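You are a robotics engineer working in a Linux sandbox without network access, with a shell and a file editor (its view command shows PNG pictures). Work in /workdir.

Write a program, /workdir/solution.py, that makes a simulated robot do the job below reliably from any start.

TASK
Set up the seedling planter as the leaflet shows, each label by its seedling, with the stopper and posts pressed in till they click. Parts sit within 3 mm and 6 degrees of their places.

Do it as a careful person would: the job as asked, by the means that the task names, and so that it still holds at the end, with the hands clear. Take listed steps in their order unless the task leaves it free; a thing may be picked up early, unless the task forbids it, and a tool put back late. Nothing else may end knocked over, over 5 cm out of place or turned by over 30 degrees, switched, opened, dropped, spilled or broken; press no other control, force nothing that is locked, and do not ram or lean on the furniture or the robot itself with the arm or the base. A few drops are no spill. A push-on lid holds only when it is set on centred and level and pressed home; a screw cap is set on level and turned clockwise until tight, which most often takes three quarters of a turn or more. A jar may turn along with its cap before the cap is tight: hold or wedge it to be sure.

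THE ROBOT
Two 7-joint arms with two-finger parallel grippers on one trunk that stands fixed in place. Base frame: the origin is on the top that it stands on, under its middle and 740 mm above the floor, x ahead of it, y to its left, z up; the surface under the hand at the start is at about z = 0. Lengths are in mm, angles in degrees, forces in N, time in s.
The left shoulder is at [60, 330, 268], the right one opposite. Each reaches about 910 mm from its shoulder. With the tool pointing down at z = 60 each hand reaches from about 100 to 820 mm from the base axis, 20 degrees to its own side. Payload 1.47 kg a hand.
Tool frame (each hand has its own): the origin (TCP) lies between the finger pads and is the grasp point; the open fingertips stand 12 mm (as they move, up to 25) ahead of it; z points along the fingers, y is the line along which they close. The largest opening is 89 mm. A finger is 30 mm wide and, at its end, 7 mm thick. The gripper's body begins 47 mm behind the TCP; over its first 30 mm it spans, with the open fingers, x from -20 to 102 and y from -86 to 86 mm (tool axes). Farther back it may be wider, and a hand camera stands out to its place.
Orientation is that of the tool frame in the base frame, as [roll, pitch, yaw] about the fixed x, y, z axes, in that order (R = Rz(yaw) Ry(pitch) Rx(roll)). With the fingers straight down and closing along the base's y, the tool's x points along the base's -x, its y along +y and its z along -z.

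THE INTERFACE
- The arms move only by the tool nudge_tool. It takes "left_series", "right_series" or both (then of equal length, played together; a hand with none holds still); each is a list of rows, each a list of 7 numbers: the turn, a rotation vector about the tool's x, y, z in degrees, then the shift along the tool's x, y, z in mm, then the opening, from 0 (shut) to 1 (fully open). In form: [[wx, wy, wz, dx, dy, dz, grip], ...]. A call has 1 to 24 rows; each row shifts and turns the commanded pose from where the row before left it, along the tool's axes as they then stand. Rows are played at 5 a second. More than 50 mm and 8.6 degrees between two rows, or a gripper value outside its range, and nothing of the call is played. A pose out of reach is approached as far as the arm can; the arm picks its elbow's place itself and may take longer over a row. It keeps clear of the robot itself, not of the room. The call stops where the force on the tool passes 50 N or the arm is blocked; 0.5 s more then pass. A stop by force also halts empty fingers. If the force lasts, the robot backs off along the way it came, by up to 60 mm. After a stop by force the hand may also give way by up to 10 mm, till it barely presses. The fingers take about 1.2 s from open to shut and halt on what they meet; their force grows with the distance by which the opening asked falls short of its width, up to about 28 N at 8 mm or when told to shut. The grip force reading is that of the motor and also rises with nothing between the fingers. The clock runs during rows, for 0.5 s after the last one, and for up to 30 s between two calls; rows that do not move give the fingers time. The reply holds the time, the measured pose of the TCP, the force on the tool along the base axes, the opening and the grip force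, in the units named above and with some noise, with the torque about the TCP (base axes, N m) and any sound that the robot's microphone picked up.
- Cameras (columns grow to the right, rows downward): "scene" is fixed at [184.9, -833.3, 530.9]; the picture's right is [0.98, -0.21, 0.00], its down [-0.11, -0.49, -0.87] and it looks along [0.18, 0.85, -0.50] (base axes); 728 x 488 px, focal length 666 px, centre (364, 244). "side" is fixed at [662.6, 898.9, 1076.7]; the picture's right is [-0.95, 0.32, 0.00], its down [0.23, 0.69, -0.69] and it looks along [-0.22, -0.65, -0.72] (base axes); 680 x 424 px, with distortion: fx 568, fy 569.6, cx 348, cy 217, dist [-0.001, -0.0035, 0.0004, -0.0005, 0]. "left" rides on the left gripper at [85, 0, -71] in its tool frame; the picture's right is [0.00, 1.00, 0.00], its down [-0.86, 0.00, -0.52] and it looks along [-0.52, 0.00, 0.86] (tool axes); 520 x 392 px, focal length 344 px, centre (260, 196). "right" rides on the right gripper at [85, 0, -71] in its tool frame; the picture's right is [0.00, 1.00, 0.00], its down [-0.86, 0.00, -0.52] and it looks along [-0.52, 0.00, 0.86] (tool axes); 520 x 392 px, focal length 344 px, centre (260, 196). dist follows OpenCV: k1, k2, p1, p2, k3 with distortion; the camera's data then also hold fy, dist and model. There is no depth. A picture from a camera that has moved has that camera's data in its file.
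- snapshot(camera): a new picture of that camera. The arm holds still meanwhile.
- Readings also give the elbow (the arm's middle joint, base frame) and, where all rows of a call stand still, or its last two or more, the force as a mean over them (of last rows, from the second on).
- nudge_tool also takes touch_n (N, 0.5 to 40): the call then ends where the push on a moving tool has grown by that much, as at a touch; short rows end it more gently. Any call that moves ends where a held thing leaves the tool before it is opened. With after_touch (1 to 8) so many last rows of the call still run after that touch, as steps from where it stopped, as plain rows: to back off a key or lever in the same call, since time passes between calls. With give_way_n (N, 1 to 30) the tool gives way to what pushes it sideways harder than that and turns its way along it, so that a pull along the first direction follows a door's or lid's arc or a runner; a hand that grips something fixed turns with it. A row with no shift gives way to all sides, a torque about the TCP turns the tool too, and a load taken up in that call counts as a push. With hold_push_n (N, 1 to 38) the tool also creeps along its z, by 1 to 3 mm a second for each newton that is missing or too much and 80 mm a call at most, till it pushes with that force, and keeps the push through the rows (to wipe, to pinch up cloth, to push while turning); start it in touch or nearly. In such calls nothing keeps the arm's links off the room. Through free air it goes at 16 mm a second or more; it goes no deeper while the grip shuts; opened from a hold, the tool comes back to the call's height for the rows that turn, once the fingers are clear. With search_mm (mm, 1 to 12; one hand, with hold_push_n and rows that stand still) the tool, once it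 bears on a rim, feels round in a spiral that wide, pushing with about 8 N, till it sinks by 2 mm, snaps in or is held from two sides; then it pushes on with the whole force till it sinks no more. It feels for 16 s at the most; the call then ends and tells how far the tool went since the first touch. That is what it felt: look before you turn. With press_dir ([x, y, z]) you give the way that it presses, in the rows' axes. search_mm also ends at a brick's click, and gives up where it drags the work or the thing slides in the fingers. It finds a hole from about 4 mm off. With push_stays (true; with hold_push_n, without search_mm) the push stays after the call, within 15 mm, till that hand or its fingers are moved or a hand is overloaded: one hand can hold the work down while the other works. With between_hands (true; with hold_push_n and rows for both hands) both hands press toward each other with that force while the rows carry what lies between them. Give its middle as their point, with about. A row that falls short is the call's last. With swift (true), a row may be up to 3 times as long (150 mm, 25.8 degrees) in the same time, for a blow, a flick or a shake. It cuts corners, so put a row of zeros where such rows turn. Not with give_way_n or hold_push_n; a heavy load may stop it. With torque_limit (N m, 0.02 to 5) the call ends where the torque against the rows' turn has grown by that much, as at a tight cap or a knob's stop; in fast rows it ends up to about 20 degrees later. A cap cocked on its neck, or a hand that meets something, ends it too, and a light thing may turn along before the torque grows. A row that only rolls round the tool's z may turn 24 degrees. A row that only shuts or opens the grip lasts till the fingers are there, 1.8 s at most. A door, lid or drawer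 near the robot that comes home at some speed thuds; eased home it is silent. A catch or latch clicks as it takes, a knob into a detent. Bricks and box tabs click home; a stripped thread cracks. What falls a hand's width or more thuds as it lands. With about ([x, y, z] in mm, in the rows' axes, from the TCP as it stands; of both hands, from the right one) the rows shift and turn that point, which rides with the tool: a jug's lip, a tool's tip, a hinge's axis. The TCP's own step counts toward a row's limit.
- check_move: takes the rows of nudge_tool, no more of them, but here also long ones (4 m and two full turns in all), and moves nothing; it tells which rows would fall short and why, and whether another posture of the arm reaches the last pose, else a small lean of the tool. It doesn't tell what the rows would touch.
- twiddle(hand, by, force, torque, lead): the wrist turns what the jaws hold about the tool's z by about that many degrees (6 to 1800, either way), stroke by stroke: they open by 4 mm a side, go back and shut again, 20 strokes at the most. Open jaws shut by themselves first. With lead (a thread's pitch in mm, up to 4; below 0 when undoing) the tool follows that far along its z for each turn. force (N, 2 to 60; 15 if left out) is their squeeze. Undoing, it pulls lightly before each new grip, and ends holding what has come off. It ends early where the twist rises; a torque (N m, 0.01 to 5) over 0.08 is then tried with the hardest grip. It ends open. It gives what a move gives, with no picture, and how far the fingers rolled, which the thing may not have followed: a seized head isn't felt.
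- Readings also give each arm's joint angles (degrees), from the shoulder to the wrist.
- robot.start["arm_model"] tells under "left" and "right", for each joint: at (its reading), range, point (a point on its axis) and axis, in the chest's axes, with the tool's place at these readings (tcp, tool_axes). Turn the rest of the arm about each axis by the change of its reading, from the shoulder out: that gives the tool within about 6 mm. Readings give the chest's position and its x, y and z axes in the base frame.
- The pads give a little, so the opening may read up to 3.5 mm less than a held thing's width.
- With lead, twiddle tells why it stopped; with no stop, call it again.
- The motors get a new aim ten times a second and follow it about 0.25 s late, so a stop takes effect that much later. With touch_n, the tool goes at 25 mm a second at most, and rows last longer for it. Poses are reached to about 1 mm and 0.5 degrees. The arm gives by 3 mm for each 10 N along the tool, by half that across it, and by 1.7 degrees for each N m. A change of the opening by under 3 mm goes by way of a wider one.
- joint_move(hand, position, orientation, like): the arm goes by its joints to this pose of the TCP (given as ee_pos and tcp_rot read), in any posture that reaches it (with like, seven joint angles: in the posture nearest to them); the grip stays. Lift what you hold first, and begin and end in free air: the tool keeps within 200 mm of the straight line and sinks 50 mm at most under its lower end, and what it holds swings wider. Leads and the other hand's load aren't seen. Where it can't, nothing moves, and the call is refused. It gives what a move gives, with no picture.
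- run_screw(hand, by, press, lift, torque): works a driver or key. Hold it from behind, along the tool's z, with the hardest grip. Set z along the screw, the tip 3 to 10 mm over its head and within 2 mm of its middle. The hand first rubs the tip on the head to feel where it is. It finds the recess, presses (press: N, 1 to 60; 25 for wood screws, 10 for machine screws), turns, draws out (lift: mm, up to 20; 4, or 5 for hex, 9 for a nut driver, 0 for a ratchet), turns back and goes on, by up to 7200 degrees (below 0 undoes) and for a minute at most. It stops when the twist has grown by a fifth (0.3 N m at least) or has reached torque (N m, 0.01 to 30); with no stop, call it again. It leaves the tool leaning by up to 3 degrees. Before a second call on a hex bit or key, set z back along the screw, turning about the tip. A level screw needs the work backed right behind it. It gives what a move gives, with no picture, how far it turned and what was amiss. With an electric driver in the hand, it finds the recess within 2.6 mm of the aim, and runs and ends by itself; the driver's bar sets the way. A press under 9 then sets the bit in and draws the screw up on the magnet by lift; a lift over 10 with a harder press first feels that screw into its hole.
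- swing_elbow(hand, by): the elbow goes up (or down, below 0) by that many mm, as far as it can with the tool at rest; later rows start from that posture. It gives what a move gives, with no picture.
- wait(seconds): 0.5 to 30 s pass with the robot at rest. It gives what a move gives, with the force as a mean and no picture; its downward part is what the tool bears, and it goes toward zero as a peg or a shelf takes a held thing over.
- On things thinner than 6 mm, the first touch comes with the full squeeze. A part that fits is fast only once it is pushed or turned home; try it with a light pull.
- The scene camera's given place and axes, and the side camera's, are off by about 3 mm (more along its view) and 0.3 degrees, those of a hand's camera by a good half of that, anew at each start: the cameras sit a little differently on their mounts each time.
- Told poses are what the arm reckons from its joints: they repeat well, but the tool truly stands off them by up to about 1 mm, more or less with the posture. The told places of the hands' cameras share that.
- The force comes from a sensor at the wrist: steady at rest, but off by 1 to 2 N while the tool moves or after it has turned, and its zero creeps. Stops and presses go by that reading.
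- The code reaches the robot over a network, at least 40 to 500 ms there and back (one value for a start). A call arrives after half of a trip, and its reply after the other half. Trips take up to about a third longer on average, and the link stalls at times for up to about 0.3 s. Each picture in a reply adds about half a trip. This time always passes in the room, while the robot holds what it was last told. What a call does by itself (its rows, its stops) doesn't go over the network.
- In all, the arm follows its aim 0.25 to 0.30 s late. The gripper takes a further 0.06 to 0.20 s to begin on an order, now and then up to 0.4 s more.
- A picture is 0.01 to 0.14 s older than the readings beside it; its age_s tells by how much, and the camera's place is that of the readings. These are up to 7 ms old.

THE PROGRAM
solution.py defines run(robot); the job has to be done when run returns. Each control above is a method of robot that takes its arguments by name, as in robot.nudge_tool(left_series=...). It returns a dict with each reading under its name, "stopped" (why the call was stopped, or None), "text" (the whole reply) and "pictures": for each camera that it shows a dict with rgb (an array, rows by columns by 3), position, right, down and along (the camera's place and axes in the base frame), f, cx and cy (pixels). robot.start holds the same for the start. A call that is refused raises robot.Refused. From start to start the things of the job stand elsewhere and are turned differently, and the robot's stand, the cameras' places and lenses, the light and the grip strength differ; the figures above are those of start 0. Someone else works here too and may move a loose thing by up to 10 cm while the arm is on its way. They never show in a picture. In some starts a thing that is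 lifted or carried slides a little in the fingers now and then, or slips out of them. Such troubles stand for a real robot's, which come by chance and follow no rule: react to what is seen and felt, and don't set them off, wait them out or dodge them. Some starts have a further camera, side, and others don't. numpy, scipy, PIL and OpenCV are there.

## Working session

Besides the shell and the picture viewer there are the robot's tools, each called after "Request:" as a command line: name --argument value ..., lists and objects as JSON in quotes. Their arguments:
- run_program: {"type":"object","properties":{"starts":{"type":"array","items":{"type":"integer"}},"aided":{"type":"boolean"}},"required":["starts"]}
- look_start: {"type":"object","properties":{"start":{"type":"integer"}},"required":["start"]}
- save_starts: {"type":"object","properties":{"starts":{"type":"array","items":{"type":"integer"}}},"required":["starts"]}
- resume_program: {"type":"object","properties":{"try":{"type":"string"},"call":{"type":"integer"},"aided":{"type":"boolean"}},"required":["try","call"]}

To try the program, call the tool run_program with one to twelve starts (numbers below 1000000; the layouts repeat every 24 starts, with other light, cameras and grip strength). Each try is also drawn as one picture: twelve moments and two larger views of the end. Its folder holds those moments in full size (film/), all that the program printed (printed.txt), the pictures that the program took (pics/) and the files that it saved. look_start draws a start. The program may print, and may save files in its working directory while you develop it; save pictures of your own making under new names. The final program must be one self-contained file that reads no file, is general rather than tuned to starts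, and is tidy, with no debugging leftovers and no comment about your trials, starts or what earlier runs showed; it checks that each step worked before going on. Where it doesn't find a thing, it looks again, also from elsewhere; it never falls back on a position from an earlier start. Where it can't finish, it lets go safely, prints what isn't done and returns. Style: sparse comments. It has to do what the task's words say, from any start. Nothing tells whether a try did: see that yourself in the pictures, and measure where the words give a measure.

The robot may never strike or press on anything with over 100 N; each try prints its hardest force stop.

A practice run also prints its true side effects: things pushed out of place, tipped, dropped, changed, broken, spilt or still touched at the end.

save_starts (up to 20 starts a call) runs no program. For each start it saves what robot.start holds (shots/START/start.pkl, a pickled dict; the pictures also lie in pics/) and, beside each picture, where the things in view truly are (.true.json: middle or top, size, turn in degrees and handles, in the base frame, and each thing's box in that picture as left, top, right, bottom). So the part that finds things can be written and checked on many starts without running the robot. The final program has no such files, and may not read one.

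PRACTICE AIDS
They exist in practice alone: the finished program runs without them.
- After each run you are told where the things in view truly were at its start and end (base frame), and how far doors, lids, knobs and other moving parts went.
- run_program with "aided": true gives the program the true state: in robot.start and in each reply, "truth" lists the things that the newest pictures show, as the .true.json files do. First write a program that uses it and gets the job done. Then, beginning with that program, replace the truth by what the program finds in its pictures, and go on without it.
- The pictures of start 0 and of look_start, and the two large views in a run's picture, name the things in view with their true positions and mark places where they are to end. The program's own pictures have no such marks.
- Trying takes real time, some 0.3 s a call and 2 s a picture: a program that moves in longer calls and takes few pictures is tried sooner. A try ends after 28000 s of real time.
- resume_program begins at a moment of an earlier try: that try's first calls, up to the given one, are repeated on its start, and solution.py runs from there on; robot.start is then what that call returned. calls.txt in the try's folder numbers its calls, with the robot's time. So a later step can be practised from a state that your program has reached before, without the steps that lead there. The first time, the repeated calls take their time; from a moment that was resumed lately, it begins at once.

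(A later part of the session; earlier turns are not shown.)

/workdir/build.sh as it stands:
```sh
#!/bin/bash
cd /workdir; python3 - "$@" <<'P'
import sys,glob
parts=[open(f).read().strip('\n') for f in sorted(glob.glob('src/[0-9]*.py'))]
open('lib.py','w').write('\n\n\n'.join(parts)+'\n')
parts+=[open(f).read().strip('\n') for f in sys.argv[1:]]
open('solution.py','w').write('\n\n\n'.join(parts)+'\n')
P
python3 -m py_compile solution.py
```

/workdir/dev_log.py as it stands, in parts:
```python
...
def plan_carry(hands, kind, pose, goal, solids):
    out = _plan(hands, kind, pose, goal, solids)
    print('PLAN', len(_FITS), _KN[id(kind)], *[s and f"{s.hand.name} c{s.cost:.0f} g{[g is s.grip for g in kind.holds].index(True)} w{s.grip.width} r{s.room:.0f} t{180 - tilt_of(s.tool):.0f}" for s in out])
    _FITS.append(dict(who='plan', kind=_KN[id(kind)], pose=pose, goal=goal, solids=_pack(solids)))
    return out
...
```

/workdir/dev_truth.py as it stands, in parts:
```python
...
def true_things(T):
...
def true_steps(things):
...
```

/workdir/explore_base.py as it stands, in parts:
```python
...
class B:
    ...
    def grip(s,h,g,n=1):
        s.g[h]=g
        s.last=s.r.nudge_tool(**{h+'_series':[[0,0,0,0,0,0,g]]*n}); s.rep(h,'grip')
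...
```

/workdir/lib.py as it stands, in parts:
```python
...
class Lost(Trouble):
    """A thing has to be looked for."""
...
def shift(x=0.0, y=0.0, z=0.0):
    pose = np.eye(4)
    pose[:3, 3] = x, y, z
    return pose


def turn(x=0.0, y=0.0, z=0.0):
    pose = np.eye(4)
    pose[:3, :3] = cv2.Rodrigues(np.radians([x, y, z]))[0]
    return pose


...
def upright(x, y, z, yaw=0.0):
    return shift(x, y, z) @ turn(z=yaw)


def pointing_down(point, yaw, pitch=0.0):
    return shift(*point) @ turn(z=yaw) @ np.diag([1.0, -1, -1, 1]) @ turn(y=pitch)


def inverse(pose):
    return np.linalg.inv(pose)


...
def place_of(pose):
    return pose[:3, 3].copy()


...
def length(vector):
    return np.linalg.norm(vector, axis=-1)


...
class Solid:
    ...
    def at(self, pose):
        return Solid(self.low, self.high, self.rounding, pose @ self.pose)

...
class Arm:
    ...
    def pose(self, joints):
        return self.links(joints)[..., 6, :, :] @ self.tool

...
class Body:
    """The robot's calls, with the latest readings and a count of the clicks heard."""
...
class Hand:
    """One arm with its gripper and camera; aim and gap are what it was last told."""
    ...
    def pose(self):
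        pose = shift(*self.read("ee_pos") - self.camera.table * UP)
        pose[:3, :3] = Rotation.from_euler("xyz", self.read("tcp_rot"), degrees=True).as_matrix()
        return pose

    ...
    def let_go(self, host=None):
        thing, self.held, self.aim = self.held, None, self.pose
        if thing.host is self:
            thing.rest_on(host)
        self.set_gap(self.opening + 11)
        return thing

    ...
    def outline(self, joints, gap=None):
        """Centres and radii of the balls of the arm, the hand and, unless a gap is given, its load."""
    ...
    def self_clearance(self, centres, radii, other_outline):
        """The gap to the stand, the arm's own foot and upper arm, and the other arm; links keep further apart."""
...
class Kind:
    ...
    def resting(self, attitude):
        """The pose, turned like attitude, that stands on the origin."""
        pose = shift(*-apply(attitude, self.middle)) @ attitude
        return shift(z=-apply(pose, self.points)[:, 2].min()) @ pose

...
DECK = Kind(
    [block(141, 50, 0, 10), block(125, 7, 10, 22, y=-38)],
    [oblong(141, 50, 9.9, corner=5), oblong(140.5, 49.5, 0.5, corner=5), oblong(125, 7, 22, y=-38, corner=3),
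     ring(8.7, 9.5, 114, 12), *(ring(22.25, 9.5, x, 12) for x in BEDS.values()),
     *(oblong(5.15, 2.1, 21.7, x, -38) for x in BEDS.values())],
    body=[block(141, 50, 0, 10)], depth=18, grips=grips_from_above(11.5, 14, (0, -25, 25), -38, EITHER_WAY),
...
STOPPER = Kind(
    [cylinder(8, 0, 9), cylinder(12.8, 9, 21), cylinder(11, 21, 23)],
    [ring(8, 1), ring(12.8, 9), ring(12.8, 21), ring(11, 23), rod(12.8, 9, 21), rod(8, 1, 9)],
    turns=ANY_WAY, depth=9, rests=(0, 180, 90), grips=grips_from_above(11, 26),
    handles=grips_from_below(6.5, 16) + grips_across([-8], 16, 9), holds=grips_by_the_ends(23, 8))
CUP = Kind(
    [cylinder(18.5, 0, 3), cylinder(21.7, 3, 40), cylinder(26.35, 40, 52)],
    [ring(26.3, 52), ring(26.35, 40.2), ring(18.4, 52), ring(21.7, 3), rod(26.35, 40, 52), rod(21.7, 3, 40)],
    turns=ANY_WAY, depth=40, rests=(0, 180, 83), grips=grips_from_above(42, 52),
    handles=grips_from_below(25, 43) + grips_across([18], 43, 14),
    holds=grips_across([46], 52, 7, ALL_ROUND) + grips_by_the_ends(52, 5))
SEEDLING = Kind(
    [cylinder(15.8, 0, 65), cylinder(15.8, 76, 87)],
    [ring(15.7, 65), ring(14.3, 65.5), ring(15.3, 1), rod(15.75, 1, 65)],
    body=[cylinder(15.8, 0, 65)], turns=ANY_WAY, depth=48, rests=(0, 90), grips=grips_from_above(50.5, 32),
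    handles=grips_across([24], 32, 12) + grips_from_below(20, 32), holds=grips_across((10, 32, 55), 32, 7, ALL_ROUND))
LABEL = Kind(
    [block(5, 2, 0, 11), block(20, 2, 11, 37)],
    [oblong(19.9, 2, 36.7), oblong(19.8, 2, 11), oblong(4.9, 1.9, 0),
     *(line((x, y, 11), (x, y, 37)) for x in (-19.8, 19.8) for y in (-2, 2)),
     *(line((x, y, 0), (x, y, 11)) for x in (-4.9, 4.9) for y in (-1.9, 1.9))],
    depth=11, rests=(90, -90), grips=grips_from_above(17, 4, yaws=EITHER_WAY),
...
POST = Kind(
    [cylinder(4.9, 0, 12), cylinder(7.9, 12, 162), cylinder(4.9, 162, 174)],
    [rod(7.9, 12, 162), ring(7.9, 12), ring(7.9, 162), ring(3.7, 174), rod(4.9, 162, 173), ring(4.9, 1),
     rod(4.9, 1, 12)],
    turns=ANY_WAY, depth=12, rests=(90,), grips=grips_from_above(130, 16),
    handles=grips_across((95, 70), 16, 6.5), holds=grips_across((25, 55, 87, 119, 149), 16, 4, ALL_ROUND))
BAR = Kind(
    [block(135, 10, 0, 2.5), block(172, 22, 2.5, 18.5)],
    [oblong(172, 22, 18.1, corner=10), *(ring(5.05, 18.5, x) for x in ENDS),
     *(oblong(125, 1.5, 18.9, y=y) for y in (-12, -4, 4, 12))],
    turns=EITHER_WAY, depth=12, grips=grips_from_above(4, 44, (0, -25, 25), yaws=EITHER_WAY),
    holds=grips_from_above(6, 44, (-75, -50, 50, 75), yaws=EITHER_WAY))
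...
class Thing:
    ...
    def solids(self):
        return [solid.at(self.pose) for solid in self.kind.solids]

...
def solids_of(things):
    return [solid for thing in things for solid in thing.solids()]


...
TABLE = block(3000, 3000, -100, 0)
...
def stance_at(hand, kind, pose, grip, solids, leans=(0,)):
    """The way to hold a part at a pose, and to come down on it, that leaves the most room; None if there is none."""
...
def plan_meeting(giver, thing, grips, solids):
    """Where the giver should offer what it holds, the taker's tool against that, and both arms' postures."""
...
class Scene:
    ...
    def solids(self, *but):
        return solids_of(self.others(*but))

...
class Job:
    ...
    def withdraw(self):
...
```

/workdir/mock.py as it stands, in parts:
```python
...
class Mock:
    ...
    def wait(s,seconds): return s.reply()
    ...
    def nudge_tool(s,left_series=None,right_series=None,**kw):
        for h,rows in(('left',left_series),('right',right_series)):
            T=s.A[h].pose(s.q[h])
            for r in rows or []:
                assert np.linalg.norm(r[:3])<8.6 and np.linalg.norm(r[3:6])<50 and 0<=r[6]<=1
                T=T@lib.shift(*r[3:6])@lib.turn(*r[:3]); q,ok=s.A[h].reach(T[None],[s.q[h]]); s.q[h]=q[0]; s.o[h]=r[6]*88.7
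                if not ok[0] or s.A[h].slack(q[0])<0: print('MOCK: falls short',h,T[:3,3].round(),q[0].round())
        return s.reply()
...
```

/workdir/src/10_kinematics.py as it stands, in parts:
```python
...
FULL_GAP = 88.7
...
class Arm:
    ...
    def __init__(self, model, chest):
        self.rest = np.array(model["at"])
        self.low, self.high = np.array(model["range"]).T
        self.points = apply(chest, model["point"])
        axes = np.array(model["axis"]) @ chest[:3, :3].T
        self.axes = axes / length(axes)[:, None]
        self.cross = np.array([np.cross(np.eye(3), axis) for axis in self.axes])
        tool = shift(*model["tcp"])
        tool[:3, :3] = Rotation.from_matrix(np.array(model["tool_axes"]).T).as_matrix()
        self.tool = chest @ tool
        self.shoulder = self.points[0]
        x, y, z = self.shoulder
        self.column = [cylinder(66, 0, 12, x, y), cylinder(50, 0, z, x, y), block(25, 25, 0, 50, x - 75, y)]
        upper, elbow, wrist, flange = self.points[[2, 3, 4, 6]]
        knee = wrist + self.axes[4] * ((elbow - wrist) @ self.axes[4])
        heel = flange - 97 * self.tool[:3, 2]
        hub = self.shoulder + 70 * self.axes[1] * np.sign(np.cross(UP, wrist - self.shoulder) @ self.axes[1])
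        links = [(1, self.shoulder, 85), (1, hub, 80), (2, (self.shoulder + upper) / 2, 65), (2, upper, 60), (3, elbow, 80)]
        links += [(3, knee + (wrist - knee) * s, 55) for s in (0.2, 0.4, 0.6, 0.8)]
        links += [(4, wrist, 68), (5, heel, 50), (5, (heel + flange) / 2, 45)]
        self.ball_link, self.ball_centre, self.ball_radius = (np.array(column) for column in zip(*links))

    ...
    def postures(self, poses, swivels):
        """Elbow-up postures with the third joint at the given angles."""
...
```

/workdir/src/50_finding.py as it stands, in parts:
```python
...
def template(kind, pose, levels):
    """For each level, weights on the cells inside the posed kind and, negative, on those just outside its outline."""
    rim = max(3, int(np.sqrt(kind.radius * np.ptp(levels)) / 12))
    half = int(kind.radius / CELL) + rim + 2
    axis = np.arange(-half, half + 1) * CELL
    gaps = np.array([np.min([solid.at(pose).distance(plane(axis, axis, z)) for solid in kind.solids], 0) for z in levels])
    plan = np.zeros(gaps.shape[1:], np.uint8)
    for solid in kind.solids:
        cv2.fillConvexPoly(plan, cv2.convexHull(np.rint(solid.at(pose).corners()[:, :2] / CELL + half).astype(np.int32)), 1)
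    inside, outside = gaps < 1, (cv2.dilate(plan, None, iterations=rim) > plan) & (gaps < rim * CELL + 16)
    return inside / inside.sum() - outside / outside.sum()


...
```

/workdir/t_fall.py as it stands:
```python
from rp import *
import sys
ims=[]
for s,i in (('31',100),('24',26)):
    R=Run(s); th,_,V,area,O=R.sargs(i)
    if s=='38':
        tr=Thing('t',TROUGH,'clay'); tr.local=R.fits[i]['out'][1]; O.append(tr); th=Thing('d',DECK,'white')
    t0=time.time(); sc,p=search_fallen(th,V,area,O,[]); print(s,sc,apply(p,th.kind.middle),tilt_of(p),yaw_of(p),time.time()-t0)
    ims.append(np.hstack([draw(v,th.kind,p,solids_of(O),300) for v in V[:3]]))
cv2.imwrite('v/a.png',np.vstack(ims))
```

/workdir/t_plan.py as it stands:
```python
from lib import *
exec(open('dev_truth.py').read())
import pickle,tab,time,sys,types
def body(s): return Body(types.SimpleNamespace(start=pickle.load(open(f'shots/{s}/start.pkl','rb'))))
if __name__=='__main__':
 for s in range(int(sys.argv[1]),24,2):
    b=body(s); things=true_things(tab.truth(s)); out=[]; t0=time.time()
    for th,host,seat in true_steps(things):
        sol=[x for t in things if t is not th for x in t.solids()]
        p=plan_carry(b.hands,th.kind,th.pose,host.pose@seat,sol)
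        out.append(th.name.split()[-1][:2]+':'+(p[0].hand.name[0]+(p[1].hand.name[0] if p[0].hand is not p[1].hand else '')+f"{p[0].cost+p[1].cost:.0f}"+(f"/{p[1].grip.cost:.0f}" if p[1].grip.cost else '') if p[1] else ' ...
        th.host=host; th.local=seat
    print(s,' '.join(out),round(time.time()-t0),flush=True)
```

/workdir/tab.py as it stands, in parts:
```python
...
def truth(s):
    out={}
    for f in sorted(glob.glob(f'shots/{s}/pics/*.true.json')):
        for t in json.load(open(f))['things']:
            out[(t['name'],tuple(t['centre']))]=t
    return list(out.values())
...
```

```bash
cd /workdir && export OMP_NUM_THREADS=1 && cat > t.py <<'E'
from t_plan import *
import lib,sys
np.set_printoptions(precision=1,suppress=True,linewidth=170)
b=body(0); things=true_things(tab.truth(0))
for n,(th,host,seat) in enumerate(true_steps(things)[:4]):
    sol=[x for t in things if t is not th for x in t.solids()]
    if n in(1,3):
      for g in th.kind.grips[:3]:
        for p in (th.pose,host.pose@seat):
            s=stance_at(b.hands[n==1],th.kind,p,g,sol); print(th.name,g.cost,place_of(p),s and (round(s.cost,1),round(s.room,1),s.joints))
    th.host=host; th.local=seat
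E
python3 t.py
```

```text
filler stopper 0.0 [254. 402.   0.] None
filler stopper 0.0 [347.  -76.6  59. ] (np.float64(5.4), np.float64(12.8), array([ 54.8,  10. ,   0. , 117.5,  -0. ,  52.5, -40.2]))
filler stopper 7.5 [254. 402.   0.] (np.float64(10.8), np.float64(24.2), array([-13.6, -37.2,   0. , 161.2,  -6.6,  69.8, -21.6]))
filler stopper 7.5 [347.  -76.6  59. ] (np.float64(9.7), np.float64(13.9), array([ 58.8,  18.8,   0. , 103.2,  -9.3,  70.4, -32.1]))
filler stopper 7.5 [254. 402.   0.] (np.float64(12.1), np.float64(24.7), array([ -29.6,  -38.9,    0. ,  162.5,    9. ,   69.2, -149.8]))
filler stopper 7.5 [347.  -76.6  59. ] (np.float64(10.4), np.float64(9.9), array([ 51.5,   3.4,   0. , 128.9,  16.8,  37.9, -55.9]))
net cup 0.0 [ 198. -191.    0.] None
net cup 0.0 [358.9  58.9  28. ] (np.float64(6.9), np.float64(6.3), array([ 52.5,   6.6,   0. , 116.8,  -0. ,  56.6,  57.5]))
net cup 7.5 [ 198. -191.    0.] (np.float64(11.7), np.float64(24.4), array([ 35.8, -44.2,   0. , 160.4,   8.1,  76.8,  29.1]))
net cup 7.5 [358.9  58.9  28. ] (np.float64(10.2), np.float64(9.1), array([ 46.4,  10.8,   0. , 110.6,  15.1,  65.5,  59.3]))
net cup 7.5 [ 198. -191.    0.] (np.float64(13.2), np.float64(26.9), array([  71.5,  -57. ,  -35. ,  161.9,  -15.7,   77.5, -112.1]))
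net cup 7.5 [358.9  58.9  28. ] (np.float64(10.5), np.float64(9.1), array([ 56.3,  -0.1,   0. , 127.8, -15.9,  43. ,  57.1]))
```

```bash
cd /workdir && export OMP_NUM_THREADS=1 && sed -i 's/(1, hub, 80)/(1, hub, 58)/' src/10_kinematics.py && ./build.sh dev_log.py && cat > t.py <<'E'
from t_plan import *
import lib,sys
np.set_printoptions(precision=1,suppress=True,linewidth=170)
b=body(0); h=b.hands[0]; print(h.arm.low,h.arm.high)
for z in (65,175):
  tools=np.array([pointing_down([198,-191,z],y) for y in (0,45,90)])
  j,ok=h.arm.postures(tools,np.zeros(3)); print(j,ok,h.self_clearance(*h.outline(j,60),h.other.outline(h.other.parked,88)))
E
python3 t.py; grep -n "joint r \[ *19[5-9].* -1[89]" runs/008_start0/printed.txt | head -2 | cut -c1-250
```

```text
[-175. -116. -175.   -3. -175.  -95. -175.] [175. 118. 175. 181. 175. 178. 175.]
[[ 45.3 -44.3   0.  182.3  -0.   42.1  45.3]
 [ 45.3 -44.3   0.  182.3  -0.   42.1   0.3]
 [ 45.3 -44.3   0.  182.3  -0.   42.1 -44.7]] [False False False] [80. 80. 80.]
[[ 45.3 -60.6   0.  169.2  -0.   71.4  45.3]
 [ 45.3 -60.6   0.  169.2  -0.   71.4   0.3]
 [ 45.3 -60.6   0.  169.2  -0.   71.4 -44.7]] [ True  True  True] [73.3 65.1 73.4]
```

```bash
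cd /workdir && export OMP_NUM_THREADS=1 && sed -i 's/(1, hub, 58)/(1, hub, 70)/' src/10_kinematics.py && cat > dev_drop.py <<'E'
# dev only: opens the fingers during a carry to exercise the recovery; skips parts that fail
_D = dict(left=None, seen=set(), dice=None, skip=set())
_CHANCE = {DECK: .3, STOPPER: .5, CUP: .25, SEEDLING: .3, LABEL: .45, POST: .5, BAR: .5}
_grasp = Hand.grasp
def _grasp2(self, thing, width):
    _grasp(self, thing, width)
    if _D['dice'] is None: _D['dice'] = np.random.default_rng(int(abs(np.sum(self.body.robot.start['left_ee_pos']) * 10)))
    if thing not in _D['seen'] and _D['dice'].random() < _CHANCE[thing.kind]: _D['left'] = [int(_D['dice'].integers(1, 7)), self, thing]
    _D['seen'].add(thing)
Hand.grasp = _grasp2
_bcall = Body.call
def _bcall2(self, control, **a):
    if _D['left']:
        _D['left'][0] -= 1
        n, hand, thing = _D['left']
        if n < 0 and hand.held:
            _D['left'] = None; g = min(1, (hand.opening + 14) / FULL_GAP); u = _D['dice'].uniform(.2, 1); rows = []
            if control == 'joint_move':
                way = (np.array(a['position']) - place_of(hand.pose)) * u; k = int(length(way) / 45) + 1
                rows = [[0, 0, 0, *map(float, way / k @ hand.pose[:3, :3]), 0] for _ in range(k)]
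            elif control == 'nudge_tool' and hand.name + '_series' in a:
                rows = [list(r) for r in a[hand.name + '_series']]; rows = rows[:int(len(rows) * u) + 1]
            for r in rows[-2:]: r[6] = g
            self.robot.nudge_tool(**{hand.name + '_series': rows[:20] + [[0] * 6 + [g]] * 4})
            print('DROP', thing.name, control, place_of(hand.pose).round())
            self.reading = self.robot.wait(seconds=0.5)
            raise Lost(hand.let_go(), "slipped out")
    return _bcall(self, control, **a)
Body.call = _bcall2
_install, _left = Job.install, Job.left_to_do
def _install2(self, thing):
    try: _install(self, thing)
    except Exception as e:
        print('Stopping (dev skip)', e, '' if isinstance(e, Hopeless) else traceback.format_exc()); _D['skip'].add(thing)
        for p in self.scene.parts:
            if p.base in _D['skip'] or (p.kind is BAR and thing.kind is POST): _D['skip'].add(p)
        self.withdraw()
Job.install = _install2
Job.left_to_do = lambda self: [p for p in _left(self) if p not in _D['skip']]
E
./build.sh dev_log.py dev_drop.py && cat > t_meet.py <<'E'
from t_plan import *
np.set_printoptions(precision=0,suppress=True,linewidth=170)
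b=body(0); things=true_things(tab.truth(0)); S=true_steps(things)
for n in (1,2,5,8,11):
  th,host,seat=S[n]; k=th.kind
  for t2,h2,s2 in S[:n]: t2.host,t2.local=h2,s2
  sol=solids_of(t for t in things if t is not th)
  for tilt in [r for r in k.rests if r]:
   for y in (230,-430):
    th.host=None; th.local=upright(330,y,0,40)@k.resting(turn(x=tilt))@turn(z=90*k.round); t0=time.time()
    take,leave=plan_carry(b.hands,k,th.pose,host.pose@seat,sol)
    if not leave: print(th.name,tilt,y,'no',take and take.cost); continue
    g=take.hand; th.local=inverse(take.tool)@th.pose; th.host=g; g.held=th; b.reading[g.name+'_opening']=take.grip.width
    try: m=plan_meeting(g,th,[leave.grip],[TABLE.at(shift(z=90))]+sol); print(th.name[-7:],tilt,g.name[0],round(take.cost),round(leave.cost),place_of(m[0]),m[1],m[3],round(time.time()-t0))
    except NoWay: print(th.name,tilt,y,'no meeting')
    g.held=None; th.host=None
E
python3 t_meet.py | sed 's/\. / /g; s/  */ /g'
```

```text
filler stopper 180 230 no None
stopper 180 r 9 5 [480 -18 430.] [ 10 -6 0 125 95 81 16.] [ -5 -7 0 126 87 95 16.] 3
filler stopper 90 230 no None
filler stopper 90 -430 no 10.970779750374767
net cup 180 230 no None
net cup 180 r 8 7 [ 400 -119 331.] [ -3 22 0 144 101 134 5.] [ 31 -18 0 116 43 63 17.] 2
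net cup 83 230 no None
net cup 83 -430 no 14.871587010449126
basil seedling 90 230 no 12.706009378521514
basil seedling 90 -430 no 14.676296973928087
basil label 90 230 no None
l label 90 r 6 8 [ 417 -117 357.] [ 7 16 0 89 42 120 84.] [ 33 -16 0 117 44 59 -118.] 1
basil label -90 230 no None
l label -90 r 5 8 [450 -2 362.] [ 25 -10 0 119 48 59 94.] [ 12 -16 0 115 46 75 2.] 1
lamp post 90 230 no 9.120311315812325
mp post 90 r 6 3 [400 -66 410.] [ 18 -24 0 123 45 71 96.] [ 19 -21 0 108 43 79 -74.] 1
```

```bash
cd /workdir && export OMP_NUM_THREADS=1 && sed -i 's/for y in (230,-430)/for x,y in ((520,290),(300,-530))/; s/upright(330,y/upright(x,y/' t_meet.py && python3 t_meet.py | sed 's/\. / /g; s/  */ /g'; sed -i 's/\bsearch(/search_standing(/' t_survey.py; cat t_survey.py | head -30
```

```text
stopper 180 l 3 6 [480 18 430.] [ 10 -6 0 125 95 81 16.] [ -5 -7 0 126 87 95 -29.] 3
stopper 180 r 4 5 [480 -18 430.] [ 10 -6 0 125 95 81 1.] [ -5 -7 0 126 87 95 16.] 3
stopper 90 l 5 6 [411 134 332.] [ 5 15 0 94 40 118 80.] [ 34 -16 0 118 44 58 -28.] 1
stopper 90 r 7 5 [ 411 -134 332.] [ 6 15 0 94 40 118 80.] [ 34 -16 0 118 44 58 -28.] 1
net cup 180 l 3 7 [ 400 -121 331.] [ 6 34 30 128 125 109 -34.] [-12 -25 0 118 44 96 -11.] 3
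net cup 180 r 4 7 [ 400 -119 331.] [ -3 22 0 144 101 134 5.] [ 31 -18 0 116 43 63 17.] 3
net cup 83 l 5 7 [407 112 347.] [ 8 14 0 93 42 118 83.] [ 31 -18 0 116 43 63 -28.] 1
net cup 83 r 7 7 [ 407 -112 347.] [ 8 14 0 93 42 118 83.] [ 31 -18 0 116 43 63 -28.] 1
eedling 90 l 5 4 [409 109 353.] [ 8 14 0 91 42 118 84.] [ 29 -18 0 115 43 65 -28.] 2
eedling 90 r 7 4 [ 409 -109 353.] [ 8 14 0 91 42 118 84.] [ 29 -18 0 115 43 65 -28.] 1
l label 90 l 5 7 [433 -27 333.] [ 72 34 0 109 -97 124 -79.] [ 12 -16 0 115 46 75 47.] 1
l label 90 r 8 8 [ 417 -117 357.] [ 7 16 0 89 42 120 -96.] [ 33 -16 0 117 44 59 -118.] 1
l label -90 l 4 7 [450 2 362.] [ 25 -11 0 119 48 59 94.] [ 12 -16 0 115 46 75 2.] 1
l label -90 r 5 8 [450 -2 362.] [ 25 -10 0 119 48 59 94.] [ 12 -16 0 115 46 75 2.] 1
mp post 90 l 5 3 [433 -40 289.] [ 23 29 0 82 49 105 90.] [ -1 -23 0 123 45 84 -52.] 2
mp post 90 r 7 3 [413 -80 389.] [ 11 16 0 84 46 120 90.] [ 19 -21 0 108 43 79 -29.] 1
from data import *
import sys,lib
for run in RUNS[int(sys.argv[1])::2]:
  VS=[v for v in views(run) if v.tag=='survey']; T=all_true(VS); S=Scene([]); f=lib.fit_edges; sh=[]
  def g(kind,*a,**k):
    o=f(kind,*a,**k)
    if kind is POST: sh.append(round(float(o[1]),2))
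    return o
  lib.fit_edges=g
  miss=[t.name for t in S.standing if not S.find(t,VS,FAR_SIDE if t.kind is LEAFLET else WHOLE_TABLE)]; bad=[]; lib.fit_edges=f
  for t in S.others():
    c=min((x for x in T if x.kind is t.kind and (t.colour not in BEDS or t.name==x.name)),key=lambda x:length(place_of(x.pose-t.pose))); d=inverse(c.pose)@t.pose
    if length(place_of(d))>2.5 or tilt_of(d)>2 or len(t.kind.turns)==1 and abs(yaw_of(d))>2: bad.append((t.name,six(d)))
  print(run,miss,bad,sh,flush=True)
```

```bash
cd /workdir && export OMP_NUM_THREADS=1 && sed -i 's/S.find(/S.find_standing(/; s/float(o\[1\])/float(o.share)/' t_survey.py && (python3 t_survey.py 0 & python3 t_survey.py 1; wait) 2>&1 | tail -14
```

```text
007_start5 ['trough'] [] [0.72, 0.71]
007_start7 ['trough'] [('leaflet', array([-5.17, -0.36,  0.1 ,  0.  ,  0.03, -0.02]))] [0.78, 0.76]
007_start10 ['trough'] [] [0.78, 0.61]
007_start16 ['trough'] [] [0.8, 0.8]
007_start19 ['trough'] [] [0.68, 0.67]
007_start20 ['trough'] [] [0.82, 0.85]
007_start21 ['trough'] [] [0.7, 0.72]
007_start23 ['trough'] [] [0.71, 0.73]
008_start0 ['trough'] [] [0.69, 0.76]
008_start1 ['trough'] [('leaflet', array([ 2.44, -1.37,  1.  , -0.08, -0.02, -0.48]))] [0.64, 0.71]
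008_start14 ['trough'] [] [0.65, 0.63]
```

```bash
cd /workdir && export OMP_NUM_THREADS=1 && sed -i '/^def template/,/^def likely/s/kind\.solids/kind.body/' src/50_finding.py && ./build.sh dev_log.py dev_drop.py && (python3 t_survey.py 0 & python3 t_survey.py 1; wait) 2>&1 | tail -14 | cut -c1-90
```

```text
007_start5 [] [] [0.72, 0.71]
007_start7 [] [('leaflet', array([-5.17, -0.36,  0.1 ,  0.  ,  0.03, -0.02]))] [0.78, 0.76
007_start10 [] [] [0.78, 0.61]
007_start16 [] [] [0.8, 0.8]
007_start19 [] [] [0.68, 0.67]
007_start20 [] [] [0.82, 0.85]
007_start21 [] [] [0.7, 0.72]
007_start23 [] [] [0.71, 0.73]
008_start0 [] [] [0.69, 0.76]
008_start1 [] [('leaflet', array([ 2.44, -1.37,  1.  , -0.08, -0.02, -0.48]))] [0.64, 0.71
008_start14 [] [] [0.65, 0.63]
```

Request:
run_program --starts '[0,1,3,7,8,13,14,19]' --aided true

```text
start 0: the program ran to its end; ended at 42 s after 25 calls; force stops 0; side effects: none; picture: runs/012_start0/film.png
truly, at the start (base frame, mm): planter trough middle [345.0, 38.0, 38.0], turned -95.0 degrees; planter deck middle [492.0, 318.0, 11.0], turned -2.0 degrees; net cup middle [485.0, 48.0, 26.0], turned 75.0 degrees; basil seedling middle [276.0, -304.0, 44.0], turned 119.0 degrees; basil label middle [435.0, -376.0, 26.0], turned -90.0 degrees; net cup middle [198.0, -191.0, 26.0], turned 169.0 degrees; radish seedling middle [362.0, -389.0, 44.0], turned -13.0 degrees; radish label middle [436.0, -216.0, 26.0], turned -90.0 degrees; net cup middle [531.0, -228.0, 26.0], turned 79.0 degrees; squash seedling middle [266.0, -215.0, 44.0], turned -92.0 degrees; squash label middle [435.0, -296.0, 26.0], turned -90.0 degrees; grow light bar middle [191.0, 53.0, 10.0], turned -94.0 degrees; filler stopper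 middle [254.0, 402.0, 12.0], turned -116.0 degrees; lamp post middle [358.0, 447.0, 95.0], turned -84.0 degrees; lamp post middle [423.0, 454.0, 95.0], turned -84.0 degrees; leaflet middle [689.0, -20.0, 133.0], turned -87.0 degrees
truly, at the end (base frame, mm): planter trough middle [345.0, 38.0, 38.0], turned -95.0 degrees; planter deck middle [492.0, 318.0, 11.0], turned -2.0 degrees; net cup middle [485.0, 48.0, 26.0], turned 75.0 degrees; basil seedling middle [276.0, -304.0, 44.0], turned 119.0 degrees; basil label middle [435.0, -376.0, 26.0], turned -90.0 degrees; net cup middle [198.0, -191.0, 26.0], turned 169.0 degrees; radish seedling middle [362.0, -389.0, 44.0], turned -13.0 degrees; radish label middle [436.0, -216.0, 26.0], turned -90.0 degrees; net cup middle [531.0, -228.0, 26.0], turned 79.0 degrees; squash seedling middle [266.0, -215.0, 44.0], turned -92.0 degrees; squash label middle [435.0, -296.0, 26.0], turned -90.0 degrees; grow light bar middle [191.0, 53.0, 10.0], turned -94.0 degrees; filler stopper middle [254.0, 402.0, 12.0], turned -116.0 degrees; lamp post middle [358.0, 447.0, 95.0], turned -84.0 degrees; lamp post middle [423.0, 454.0, 95.0], turned -84.0 degrees

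start 1: the program ran to its end; ended at 39 s after 25 calls; force stops 0; side effects: none; picture: runs/012_start1/film.png
truly, at the start (base frame, mm): planter trough middle [335.0, 97.0, 38.0], turned -93.0 degrees; planter deck middle [260.0, 404.0, 11.0], turned -1.0 degrees; net cup middle [462.0, -43.0, 26.0], turned 104.0 degrees; basil seedling middle [362.0, -228.0, 44.0], turned 126.0 degrees; basil label middle [545.0, -284.0, 26.0], turned -61.0 degrees; net cup middle [459.0, 53.0, 26.0], turned -58.0 degrees; radish seedling middle [390.0, -303.0, 44.0], turned 160.0 degrees; radish label middle [468.0, -144.0, 26.0], turned -61.0 degrees; net cup middle [151.0, -187.0, 26.0], turned 167.0 degrees; squash seedling middle [235.0, -168.0, 44.0], turned -125.0 degrees; squash label middle [506.0, -214.0, 26.0], turned -61.0 degrees; grow light bar middle [177.0, 74.0, 10.0], turned -92.0 degrees; filler stopper middle [238.0, 537.0, 12.0], turned 47.0 degrees; lamp post middle [395.0, 525.0, 95.0], turned -106.0 degrees; lamp post middle [458.0, 508.0, 95.0], turned -106.0 degrees; label holder middle [506.0, -214.0, 9.0], turned -61.0 degrees
truly, at the end (base frame, mm): planter trough middle [335.0, 97.0, 38.0], turned -93.0 degrees; planter deck middle [260.0, 404.0, 11.0], turned -1.0 degrees; net cup middle [462.0, -43.0, 26.0], turned 104.0 degrees; basil seedling middle [362.0, -228.0, 44.0], turned 126.0 degrees; basil label middle [545.0, -284.0, 26.0], turned -61.0 degrees; net cup middle [459.0, 53.0, 26.0], turned -58.0 degrees; radish seedling middle [390.0, -303.0, 44.0], turned 160.0 degrees; radish label middle [468.0, -144.0, 26.0], turned -61.0 degrees; net cup middle [151.0, -187.0, 26.0], turned 167.0 degrees; squash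 seedling middle [235.0, -168.0, 44.0], turned -125.0 degrees; squash label middle [506.0, -214.0, 26.0], turned -61.0 degrees; grow light bar middle [177.0, 74.0, 10.0], turned -92.0 degrees; filler stopper middle [238.0, 537.0, 12.0], turned 47.0 degrees; lamp post middle [395.0, 525.0, 95.0], turned -106.0 degrees; lamp post middle [458.0, 508.0, 95.0], turned -106.0 degrees

start 3: the program ran to its end; ended at 39 s after 25 calls; force stops 0; side effects: none; picture: runs/012_start3/film.png
truly, at the start (base frame, mm): planter trough middle [338.0, 313.0, 38.0], turned -85.0 degrees; planter deck middle [441.0, 587.0, 11.0], turned -2.0 degrees; net cup middle [288.0, 86.0, 26.0], turned -114.0 degrees; basil seedling middle [376.0, -60.0, 44.0], turned -154.0 degrees; basil label middle [501.0, -127.0, 26.0], turned -82.0 degrees; net cup middle [76.0, 155.0, 26.0], turned -123.0 degrees; radish seedling middle [166.0, -135.0, 44.0], turned -27.0 degrees; radish label middle [479.0, 31.0, 26.0], turned -82.0 degrees; net cup middle [256.0, -47.0, 26.0], turned -115.0 degrees; squash seedling middle [355.0, 63.0, 44.0], turned 178.0 degrees; squash label middle [490.0, -48.0, 26.0], turned -82.0 degrees; grow light bar middle [206.0, 294.0, 10.0], turned -87.0 degrees; filler stopper middle [201.0, 705.0, 12.0], turned 110.0 degrees; lamp post middle [411.0, 708.0, 95.0], turned -79.0 degrees; lamp post middle [475.0, 721.0, 95.0], turned -79.0 degrees; label holder middle [490.0, -48.0, 9.0], turned -82.0 degrees
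truly, at the end (base frame, mm): planter trough middle [338.0, 313.0, 38.0], turned -85.0 degrees; planter deck middle [441.0, 587.0, 11.0], turned -2.0 degrees; net cup middle [288.0, 86.0, 26.0], turned -114.0 degrees; basil seedling middle [376.0, -60.0, 44.0], turned -154.0 degrees; basil label middle [501.0, -127.0, 26.0], turned -82.0 degrees; net cup middle [76.0, 155.0, 26.0], turned -123.0 degrees; radish seedling middle [166.0, -135.0, 44.0], turned -27.0 degrees; radish label middle [479.0, 31.0, 26.0], turned -82.0 degrees; net cup middle [256.0, -47.0, 26.0], turned -115.0 degrees; squash seedling middle [355.0, 63.0, 44.0], turned 178.0 degrees; squash label middle [490.0, -48.0, 26.0], turned -82.0 degrees; grow light bar middle [206.0, 294.0, 10.0], turned -87.0 degrees; filler stopper middle [201.0, 705.0, 12.0], turned 110.0 degrees; lamp post middle [411.0, 708.0, 95.0], turned -79.0 degrees; lamp post middle [475.0, 721.0, 95.0], turned -79.0 degrees; post holder middle [411.0, 708.0, 10.0], turned -79.0 degrees

start 7: the program ran to its end; ended at 37 s after 25 calls; force stops 0; side effects: none; picture: runs/012_start7/film.png
truly, at the start (base frame, mm): planter trough middle [409.0, 111.0, 38.0], turned 59.0 degrees; planter deck middle [383.0, 375.0, 11.0], turned 0.0 degrees; net cup middle [70.0, -141.0, 26.0], turned -71.0 degrees; basil seedling middle [229.0, -240.0, 44.0], turned -106.0 degrees; basil label middle [451.0, -290.0, 26.0], turned -96.0 degrees; net cup middle [552.0, -379.0, 26.0], turned 124.0 degrees; radish seedling middle [304.0, -203.0, 44.0], turned 127.0 degrees; radish label middle [467.0, -131.0, 26.0], turned -96.0 degrees; net cup middle [295.0, -367.0, 26.0], turned -35.0 degrees; squash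 seedling middle [300.0, -112.0, 44.0], turned -61.0 degrees; squash label middle [459.0, -210.0, 26.0], turned -96.0 degrees; grow light bar middle [148.0, 98.0, 10.0], turned -110.0 degrees; filler stopper middle [283.0, 548.0, 12.0], turned -139.0 degrees; lamp post middle [432.0, 489.0, 95.0], turned -101.0 degrees; lamp post middle [496.0, 477.0, 95.0], turned -101.0 degrees; label holder middle [459.0, -210.0, 9.0], turned -96.0 degrees
truly, at the end (base frame, mm): planter trough middle [409.0, 111.0, 38.0], turned 59.0 degrees; planter deck middle [383.0, 375.0, 11.0], turned 0.0 degrees; net cup middle [70.0, -141.0, 26.0], turned -71.0 degrees; basil seedling middle [229.0, -240.0, 44.0], turned -106.0 degrees; basil label middle [451.0, -290.0, 26.0], turned -96.0 degrees; net cup middle [552.0, -379.0, 26.0], turned 124.0 degrees; radish seedling middle [304.0, -203.0, 44.0], turned 127.0 degrees; radish label middle [467.0, -131.0, 26.0], turned -96.0 degrees; net cup middle [295.0, -367.0, 26.0], turned -35.0 degrees; squash seedling middle [300.0, -112.0, 44.0], turned -61.0 degrees; squash label middle [459.0, -210.0, 26.0], turned -96.0 degrees; grow light bar middle [148.0, 98.0, 10.0], turned -110.0 degrees; filler stopper middle [283.0, 548.0, 12.0], turned -139.0 degrees; lamp post middle [432.0, 489.0, 95.0], turned -101.0 degrees; lamp post middle [496.0, 477.0, 95.0], turned -101.0 degrees

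start 8: the program ran to its end; ended at 38 s after 25 calls; force stops 0; side effects: none; picture: runs/012_start8/film.png
truly, at the start (base frame, mm): planter trough middle [348.0, -3.0, 38.0], turned -104.0 degrees; planter deck middle [344.0, 269.0, 11.0], turned 8.0 degrees; net cup middle [266.0, -442.0, 26.0], turned -25.0 degrees; basil seedling middle [336.0, -275.0, 44.0], turned -83.0 degrees; basil label middle [412.0, -432.0, 26.0], turned -106.0 degrees; net cup middle [562.0, -253.0, 26.0], turned -78.0 degrees; radish seedling middle [433.0, -514.0, 44.0], turned -93.0 degrees; radish label middle [456.0, -278.0, 26.0], turned -106.0 degrees; net cup middle [167.0, -357.0, 26.0], turned 58.0 degrees; squash seedling middle [232.0, -250.0, 44.0], turned 164.0 degrees; squash label middle [434.0, -355.0, 26.0], turned -106.0 degrees; grow light bar middle [97.0, -11.0, 10.0], turned -85.0 degrees; filler stopper middle [293.0, 475.0, 12.0], turned 44.0 degrees; lamp post middle [315.0, 395.0, 95.0], turned -93.0 degrees; lamp post middle [380.0, 392.0, 95.0], turned -93.0 degrees; label holder middle [434.0, -355.0, 9.0], turned -106.0 degrees
truly, at the end (base frame, mm): planter trough middle [348.0, -3.0, 38.0], turned -104.0 degrees; planter deck middle [344.0, 269.0, 11.0], turned 8.0 degrees; net cup middle [266.0, -442.0, 26.0], turned -25.0 degrees; basil seedling middle [336.0, -275.0, 44.0], turned -83.0 degrees; basil label middle [412.0, -432.0, 26.0], turned -106.0 degrees; net cup middle [562.0, -253.0, 26.0], turned -78.0 degrees; radish seedling middle [433.0, -514.0, 44.0], turned -93.0 degrees; radish label middle [456.0, -278.0, 26.0], turned -106.0 degrees; net cup middle [167.0, -357.0, 26.0], turned 58.0 degrees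; squash seedling middle [232.0, -250.0, 44.0], turned 164.0 degrees; squash label middle [434.0, -355.0, 26.0], turned -106.0 degrees; grow light bar middle [97.0, -11.0, 10.0], turned -85.0 degrees; filler stopper middle [293.0, 475.0, 12.0], turned 44.0 degrees; lamp post middle [315.0, 395.0, 95.0], turned -93.0 degrees; lamp post middle [380.0, 392.0, 95.0], turned -93.0 degrees

start 13: the program ran to its end; ended at 43 s after 25 calls; force stops 0; side effects: none; picture: runs/012_start13/film.png
truly, at the start (base frame, mm): planter trough middle [410.0, 13.0, 38.0], turned 100.0 degrees; planter deck middle [428.0, 275.0, 11.0], turned -2.0 degrees; net cup middle [329.0, -311.0, 26.0], turned -20.0 degrees; basil seedling middle [169.0, -315.0, 44.0], turned -24.0 degrees; basil label middle [461.0, -387.0, 26.0], turned -95.0 degrees; net cup middle [169.0, -228.0, 26.0], turned 82.0 degrees; radish seedling middle [345.0, -412.0, 44.0], turned 162.0 degrees; radish label middle [476.0, -227.0, 26.0], turned -95.0 degrees; net cup middle [242.0, -378.0, 26.0], turned -105.0 degrees; squash seedling middle [254.0, -287.0, 44.0], turned 5.0 degrees; squash label middle [468.0, -307.0, 26.0], turned -95.0 degrees; grow light bar middle [145.0, 77.0, 10.0], turned -71.0 degrees; filler stopper middle [263.0, 456.0, 12.0], turned 82.0 degrees; lamp post middle [439.0, 422.0, 95.0], turned -98.0 degrees; lamp post middle [503.0, 413.0, 95.0], turned -98.0 degrees; leaflet middle [643.0, -118.0, 133.0], turned -97.0 degrees
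truly, at the end (base frame, mm): planter trough middle [410.0, 13.0, 38.0], turned 100.0 degrees; planter deck middle [428.0, 275.0, 11.0], turned -2.0 degrees; net cup middle [329.0, -311.0, 26.0], turned -20.0 degrees; basil seedling middle [169.0, -315.0, 44.0], turned -24.0 degrees; basil label middle [461.0, -387.0, 26.0], turned -95.0 degrees; net cup middle [169.0, -228.0, 26.0], turned 82.0 degrees; radish seedling middle [345.0, -412.0, 44.0], turned 162.0 degrees; radish label middle [476.0, -227.0, 26.0], turned -95.0 degrees; net cup middle [242.0, -378.0, 26.0], turned -105.0 degrees; squash seedling middle [254.0, -287.0, 44.0], turned 5.0 degrees; squash label middle [468.0, -307.0, 26.0], turned -95.0 degrees; grow light bar middle [145.0, 77.0, 10.0], turned -71.0 degrees; filler stopper middle [263.0, 456.0, 12.0], turned 82.0 degrees; lamp post middle [439.0, 422.0, 95.0], turned -98.0 degrees; lamp post middle [503.0, 413.0, 95.0], turned -98.0 degrees

start 14: the program ran to its end; ended at 39 s after 25 calls; force stops 0; side effects: none; picture: runs/012_start14/film.png
truly, at the start (base frame, mm): planter trough middle [344.0, -97.0, 38.0], turned -90.0 degrees; planter deck middle [395.0, 166.0, 11.0], turned 4.0 degrees; net cup middle [144.0, -114.0, 26.0], turned 137.0 degrees; basil seedling middle [338.0, -399.0, 44.0], turned -51.0 degrees; basil label middle [434.0, -540.0, 26.0], turned -96.0 degrees; net cup middle [460.0, -231.0, 26.0], turned -143.0 degrees; radish seedling middle [296.0, -504.0, 44.0], turned -22.0 degrees; radish label middle [452.0, -380.0, 26.0], turned -96.0 degrees; net cup middle [174.0, -428.0, 26.0], turned 44.0 degrees; squash seedling middle [331.0, -311.0, 44.0], turned 103.0 degrees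; squash label middle [443.0, -460.0, 26.0], turned -96.0 degrees; grow light bar middle [243.0, -149.0, 10.0], turned -90.0 degrees; filler stopper middle [387.0, 377.0, 12.0], turned 155.0 degrees; lamp post middle [387.0, 295.0, 95.0], turned -103.0 degrees; lamp post middle [450.0, 280.0, 95.0], turned -103.0 degrees; label holder middle [443.0, -460.0, 9.0], turned -96.0 degrees
truly, at the end (base frame, mm): planter trough middle [344.0, -97.0, 38.0], turned -90.0 degrees; planter deck middle [395.0, 166.0, 11.0], turned 4.0 degrees; net cup middle [144.0, -114.0, 26.0], turned 137.0 degrees; basil seedling middle [338.0, -399.0, 44.0], turned -51.0 degrees; basil label middle [434.0, -540.0, 26.0], turned -96.0 degrees; net cup middle [460.0, -231.0, 26.0], turned -143.0 degrees; radish seedling middle [296.0, -504.0, 44.0], turned -22.0 degrees; radish label middle [452.0, -380.0, 26.0], turned -96.0 degrees; net cup middle [174.0, -428.0, 26.0], turned 44.0 degrees; squash seedling middle [331.0, -311.0, 44.0], turned 103.0 degrees; squash label middle [443.0, -460.0, 26.0], turned -96.0 degrees; grow light bar middle [243.0, -149.0, 10.0], turned -90.0 degrees; filler stopper middle [387.0, 377.0, 12.0], turned 155.0 degrees; lamp post middle [387.0, 295.0, 95.0], turned -103.0 degrees; lamp post middle [450.0, 280.0, 95.0], turned -103.0 degrees

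start 19: the program ran to its end; ended at 38 s after 25 calls; force stops 0; side effects: none; picture: runs/012_start19/film.png
truly, at the start (base frame, mm): planter trough middle [311.0, -156.0, 38.0], turned -84.0 degrees; planter deck middle [258.0, 135.0, 11.0], turned 179.0 degrees; net cup middle [102.0, -453.0, 26.0], turned 48.0 degrees; basil seedling middle [200.0, -462.0, 44.0], turned 10.0 degrees; basil label middle [445.0, -536.0, 26.0], turned -92.0 degrees; net cup middle [97.0, -592.0, 26.0], turned 32.0 degrees; radish seedling middle [254.0, -563.0, 44.0], turned -159.0 degrees; radish label middle [449.0, -376.0, 26.0], turned -92.0 degrees; net cup middle [357.0, -557.0, 26.0], turned -60.0 degrees; squash seedling middle [323.0, -375.0, 44.0], turned -108.0 degrees; squash label middle [447.0, -456.0, 26.0], turned -92.0 degrees; grow light bar middle [165.0, -155.0, 10.0], turned -83.0 degrees; filler stopper middle [256.0, 318.0, 12.0], turned -54.0 degrees; lamp post middle [267.0, 234.0, 95.0], turned -90.0 degrees; lamp post middle [332.0, 233.0, 95.0], turned -90.0 degrees; leaflet middle [593.0, -90.0, 133.0], turned -100.0 degrees
truly, at the end (base frame, mm): planter trough middle [311.0, -156.0, 38.0], turned -84.0 degrees; planter deck middle [258.0, 135.0, 11.0], turned 179.0 degrees; net cup middle [102.0, -453.0, 26.0], turned 48.0 degrees; basil seedling middle [200.0, -462.0, 44.0], turned 10.0 degrees; basil label middle [445.0, -536.0, 26.0], turned -92.0 degrees; net cup middle [97.0, -592.0, 26.0], turned 32.0 degrees; radish seedling middle [254.0, -563.0, 44.0], turned -159.0 degrees; radish label middle [449.0, -376.0, 26.0], turned -92.0 degrees; net cup middle [357.0, -557.0, 26.0], turned -60.0 degrees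; squash seedling middle [323.0, -375.0, 44.0], turned -108.0 degrees; squash label middle [447.0, -456.0, 26.0], turned -92.0 degrees; grow light bar middle [165.0, -155.0, 10.0], turned -83.0 degrees; filler stopper middle [256.0, 318.0, 12.0], turned -54.0 degrees; lamp post middle [267.0, 234.0, 95.0], turned -90.0 degrees; lamp post middle [332.0, 233.0, 95.0], turned -90.0 degrees
```

```bash
cd /workdir && grep -A25 EXC runs/012_start0/printed.txt | head -60; wc -l src/*.py; ls
```

```text
EXC Traceback (most recent call last):
  File "solution.py", line 1771, in run
    try: _run(_Proxy(robot))
         ~~~~^^^^^^^^^^^^^^^
  File "solution.py", line 1707, in run
    job.work()
    ~~~~~~~~^^
  File "solution.py", line 1491, in work
    scene.survey()
    ~~~~~~~~~~~~^^
  File "solution.py", line 1330, in survey
    own = self.sweep(hand, lap)
  File "solution.py", line 1323, in sweep
    views.append(self.look(hand))
                 ~~~~~~~~~^^^^^^
  File "solution.py", line 1303, in look
    view = hand.look()
  File "solution.py", line 1739, in _look2
    v = _look(self); _N['pic'] += 1; v.n = _N['pic']; v.hand = self.name; _VIEWS[v.n] = v; v.truth = self.body.reading.get('truth'); v.gap = self.opening; print('PIC', v.n, self.name, 'call', _N['call']); return v
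  File "solution.py", line 343, in look
    self.body.call("snapshot", camera=self.name)
    ~~~~~~~~~~~~~~^^^^^^^^^^^^^^^^^^^^^^^^^^^^^^
  File "solution.py", line 1804, in _bcall2
    return _bcall(self, control, **a)
  File "solution.py", line 302, in call
    lag = inverse(hand.aim) @ hand.pose
  171 src/00_geometry.py
  112 src/10_kinematics.py
  202 src/20_motion.py
  194 src/30_parts.py
  179 src/40_seeing.py
  137 src/50_finding.py
  117 src/55_fallen.py
  134 src/60_planning.py
  196 src/70_scene.py
  252 src/80_job.py
 1694 total
__pycache__
build.sh
cal0.py
data.py
dev_drop.py
dev_log.py
dev_truth.py
ed.py
exp_meas.py
exp_phys.py
exp_survey.py
explore_base.py
geo.py
lg.py
lib.py
mock.py
mont.py
old
pics
pl.sh
rp.py
runs
seg.sh
shots
solution.py
src
st.py
start0
sv.py
t.py
t2.py
t_acc.py
t_cls.py
t_col.py
t_dims.py
t_fall.py
t_find.py
t_fit.py
t_meet.py
t_plan.py
t_side.py
t_survey.py
tab.py
v
```

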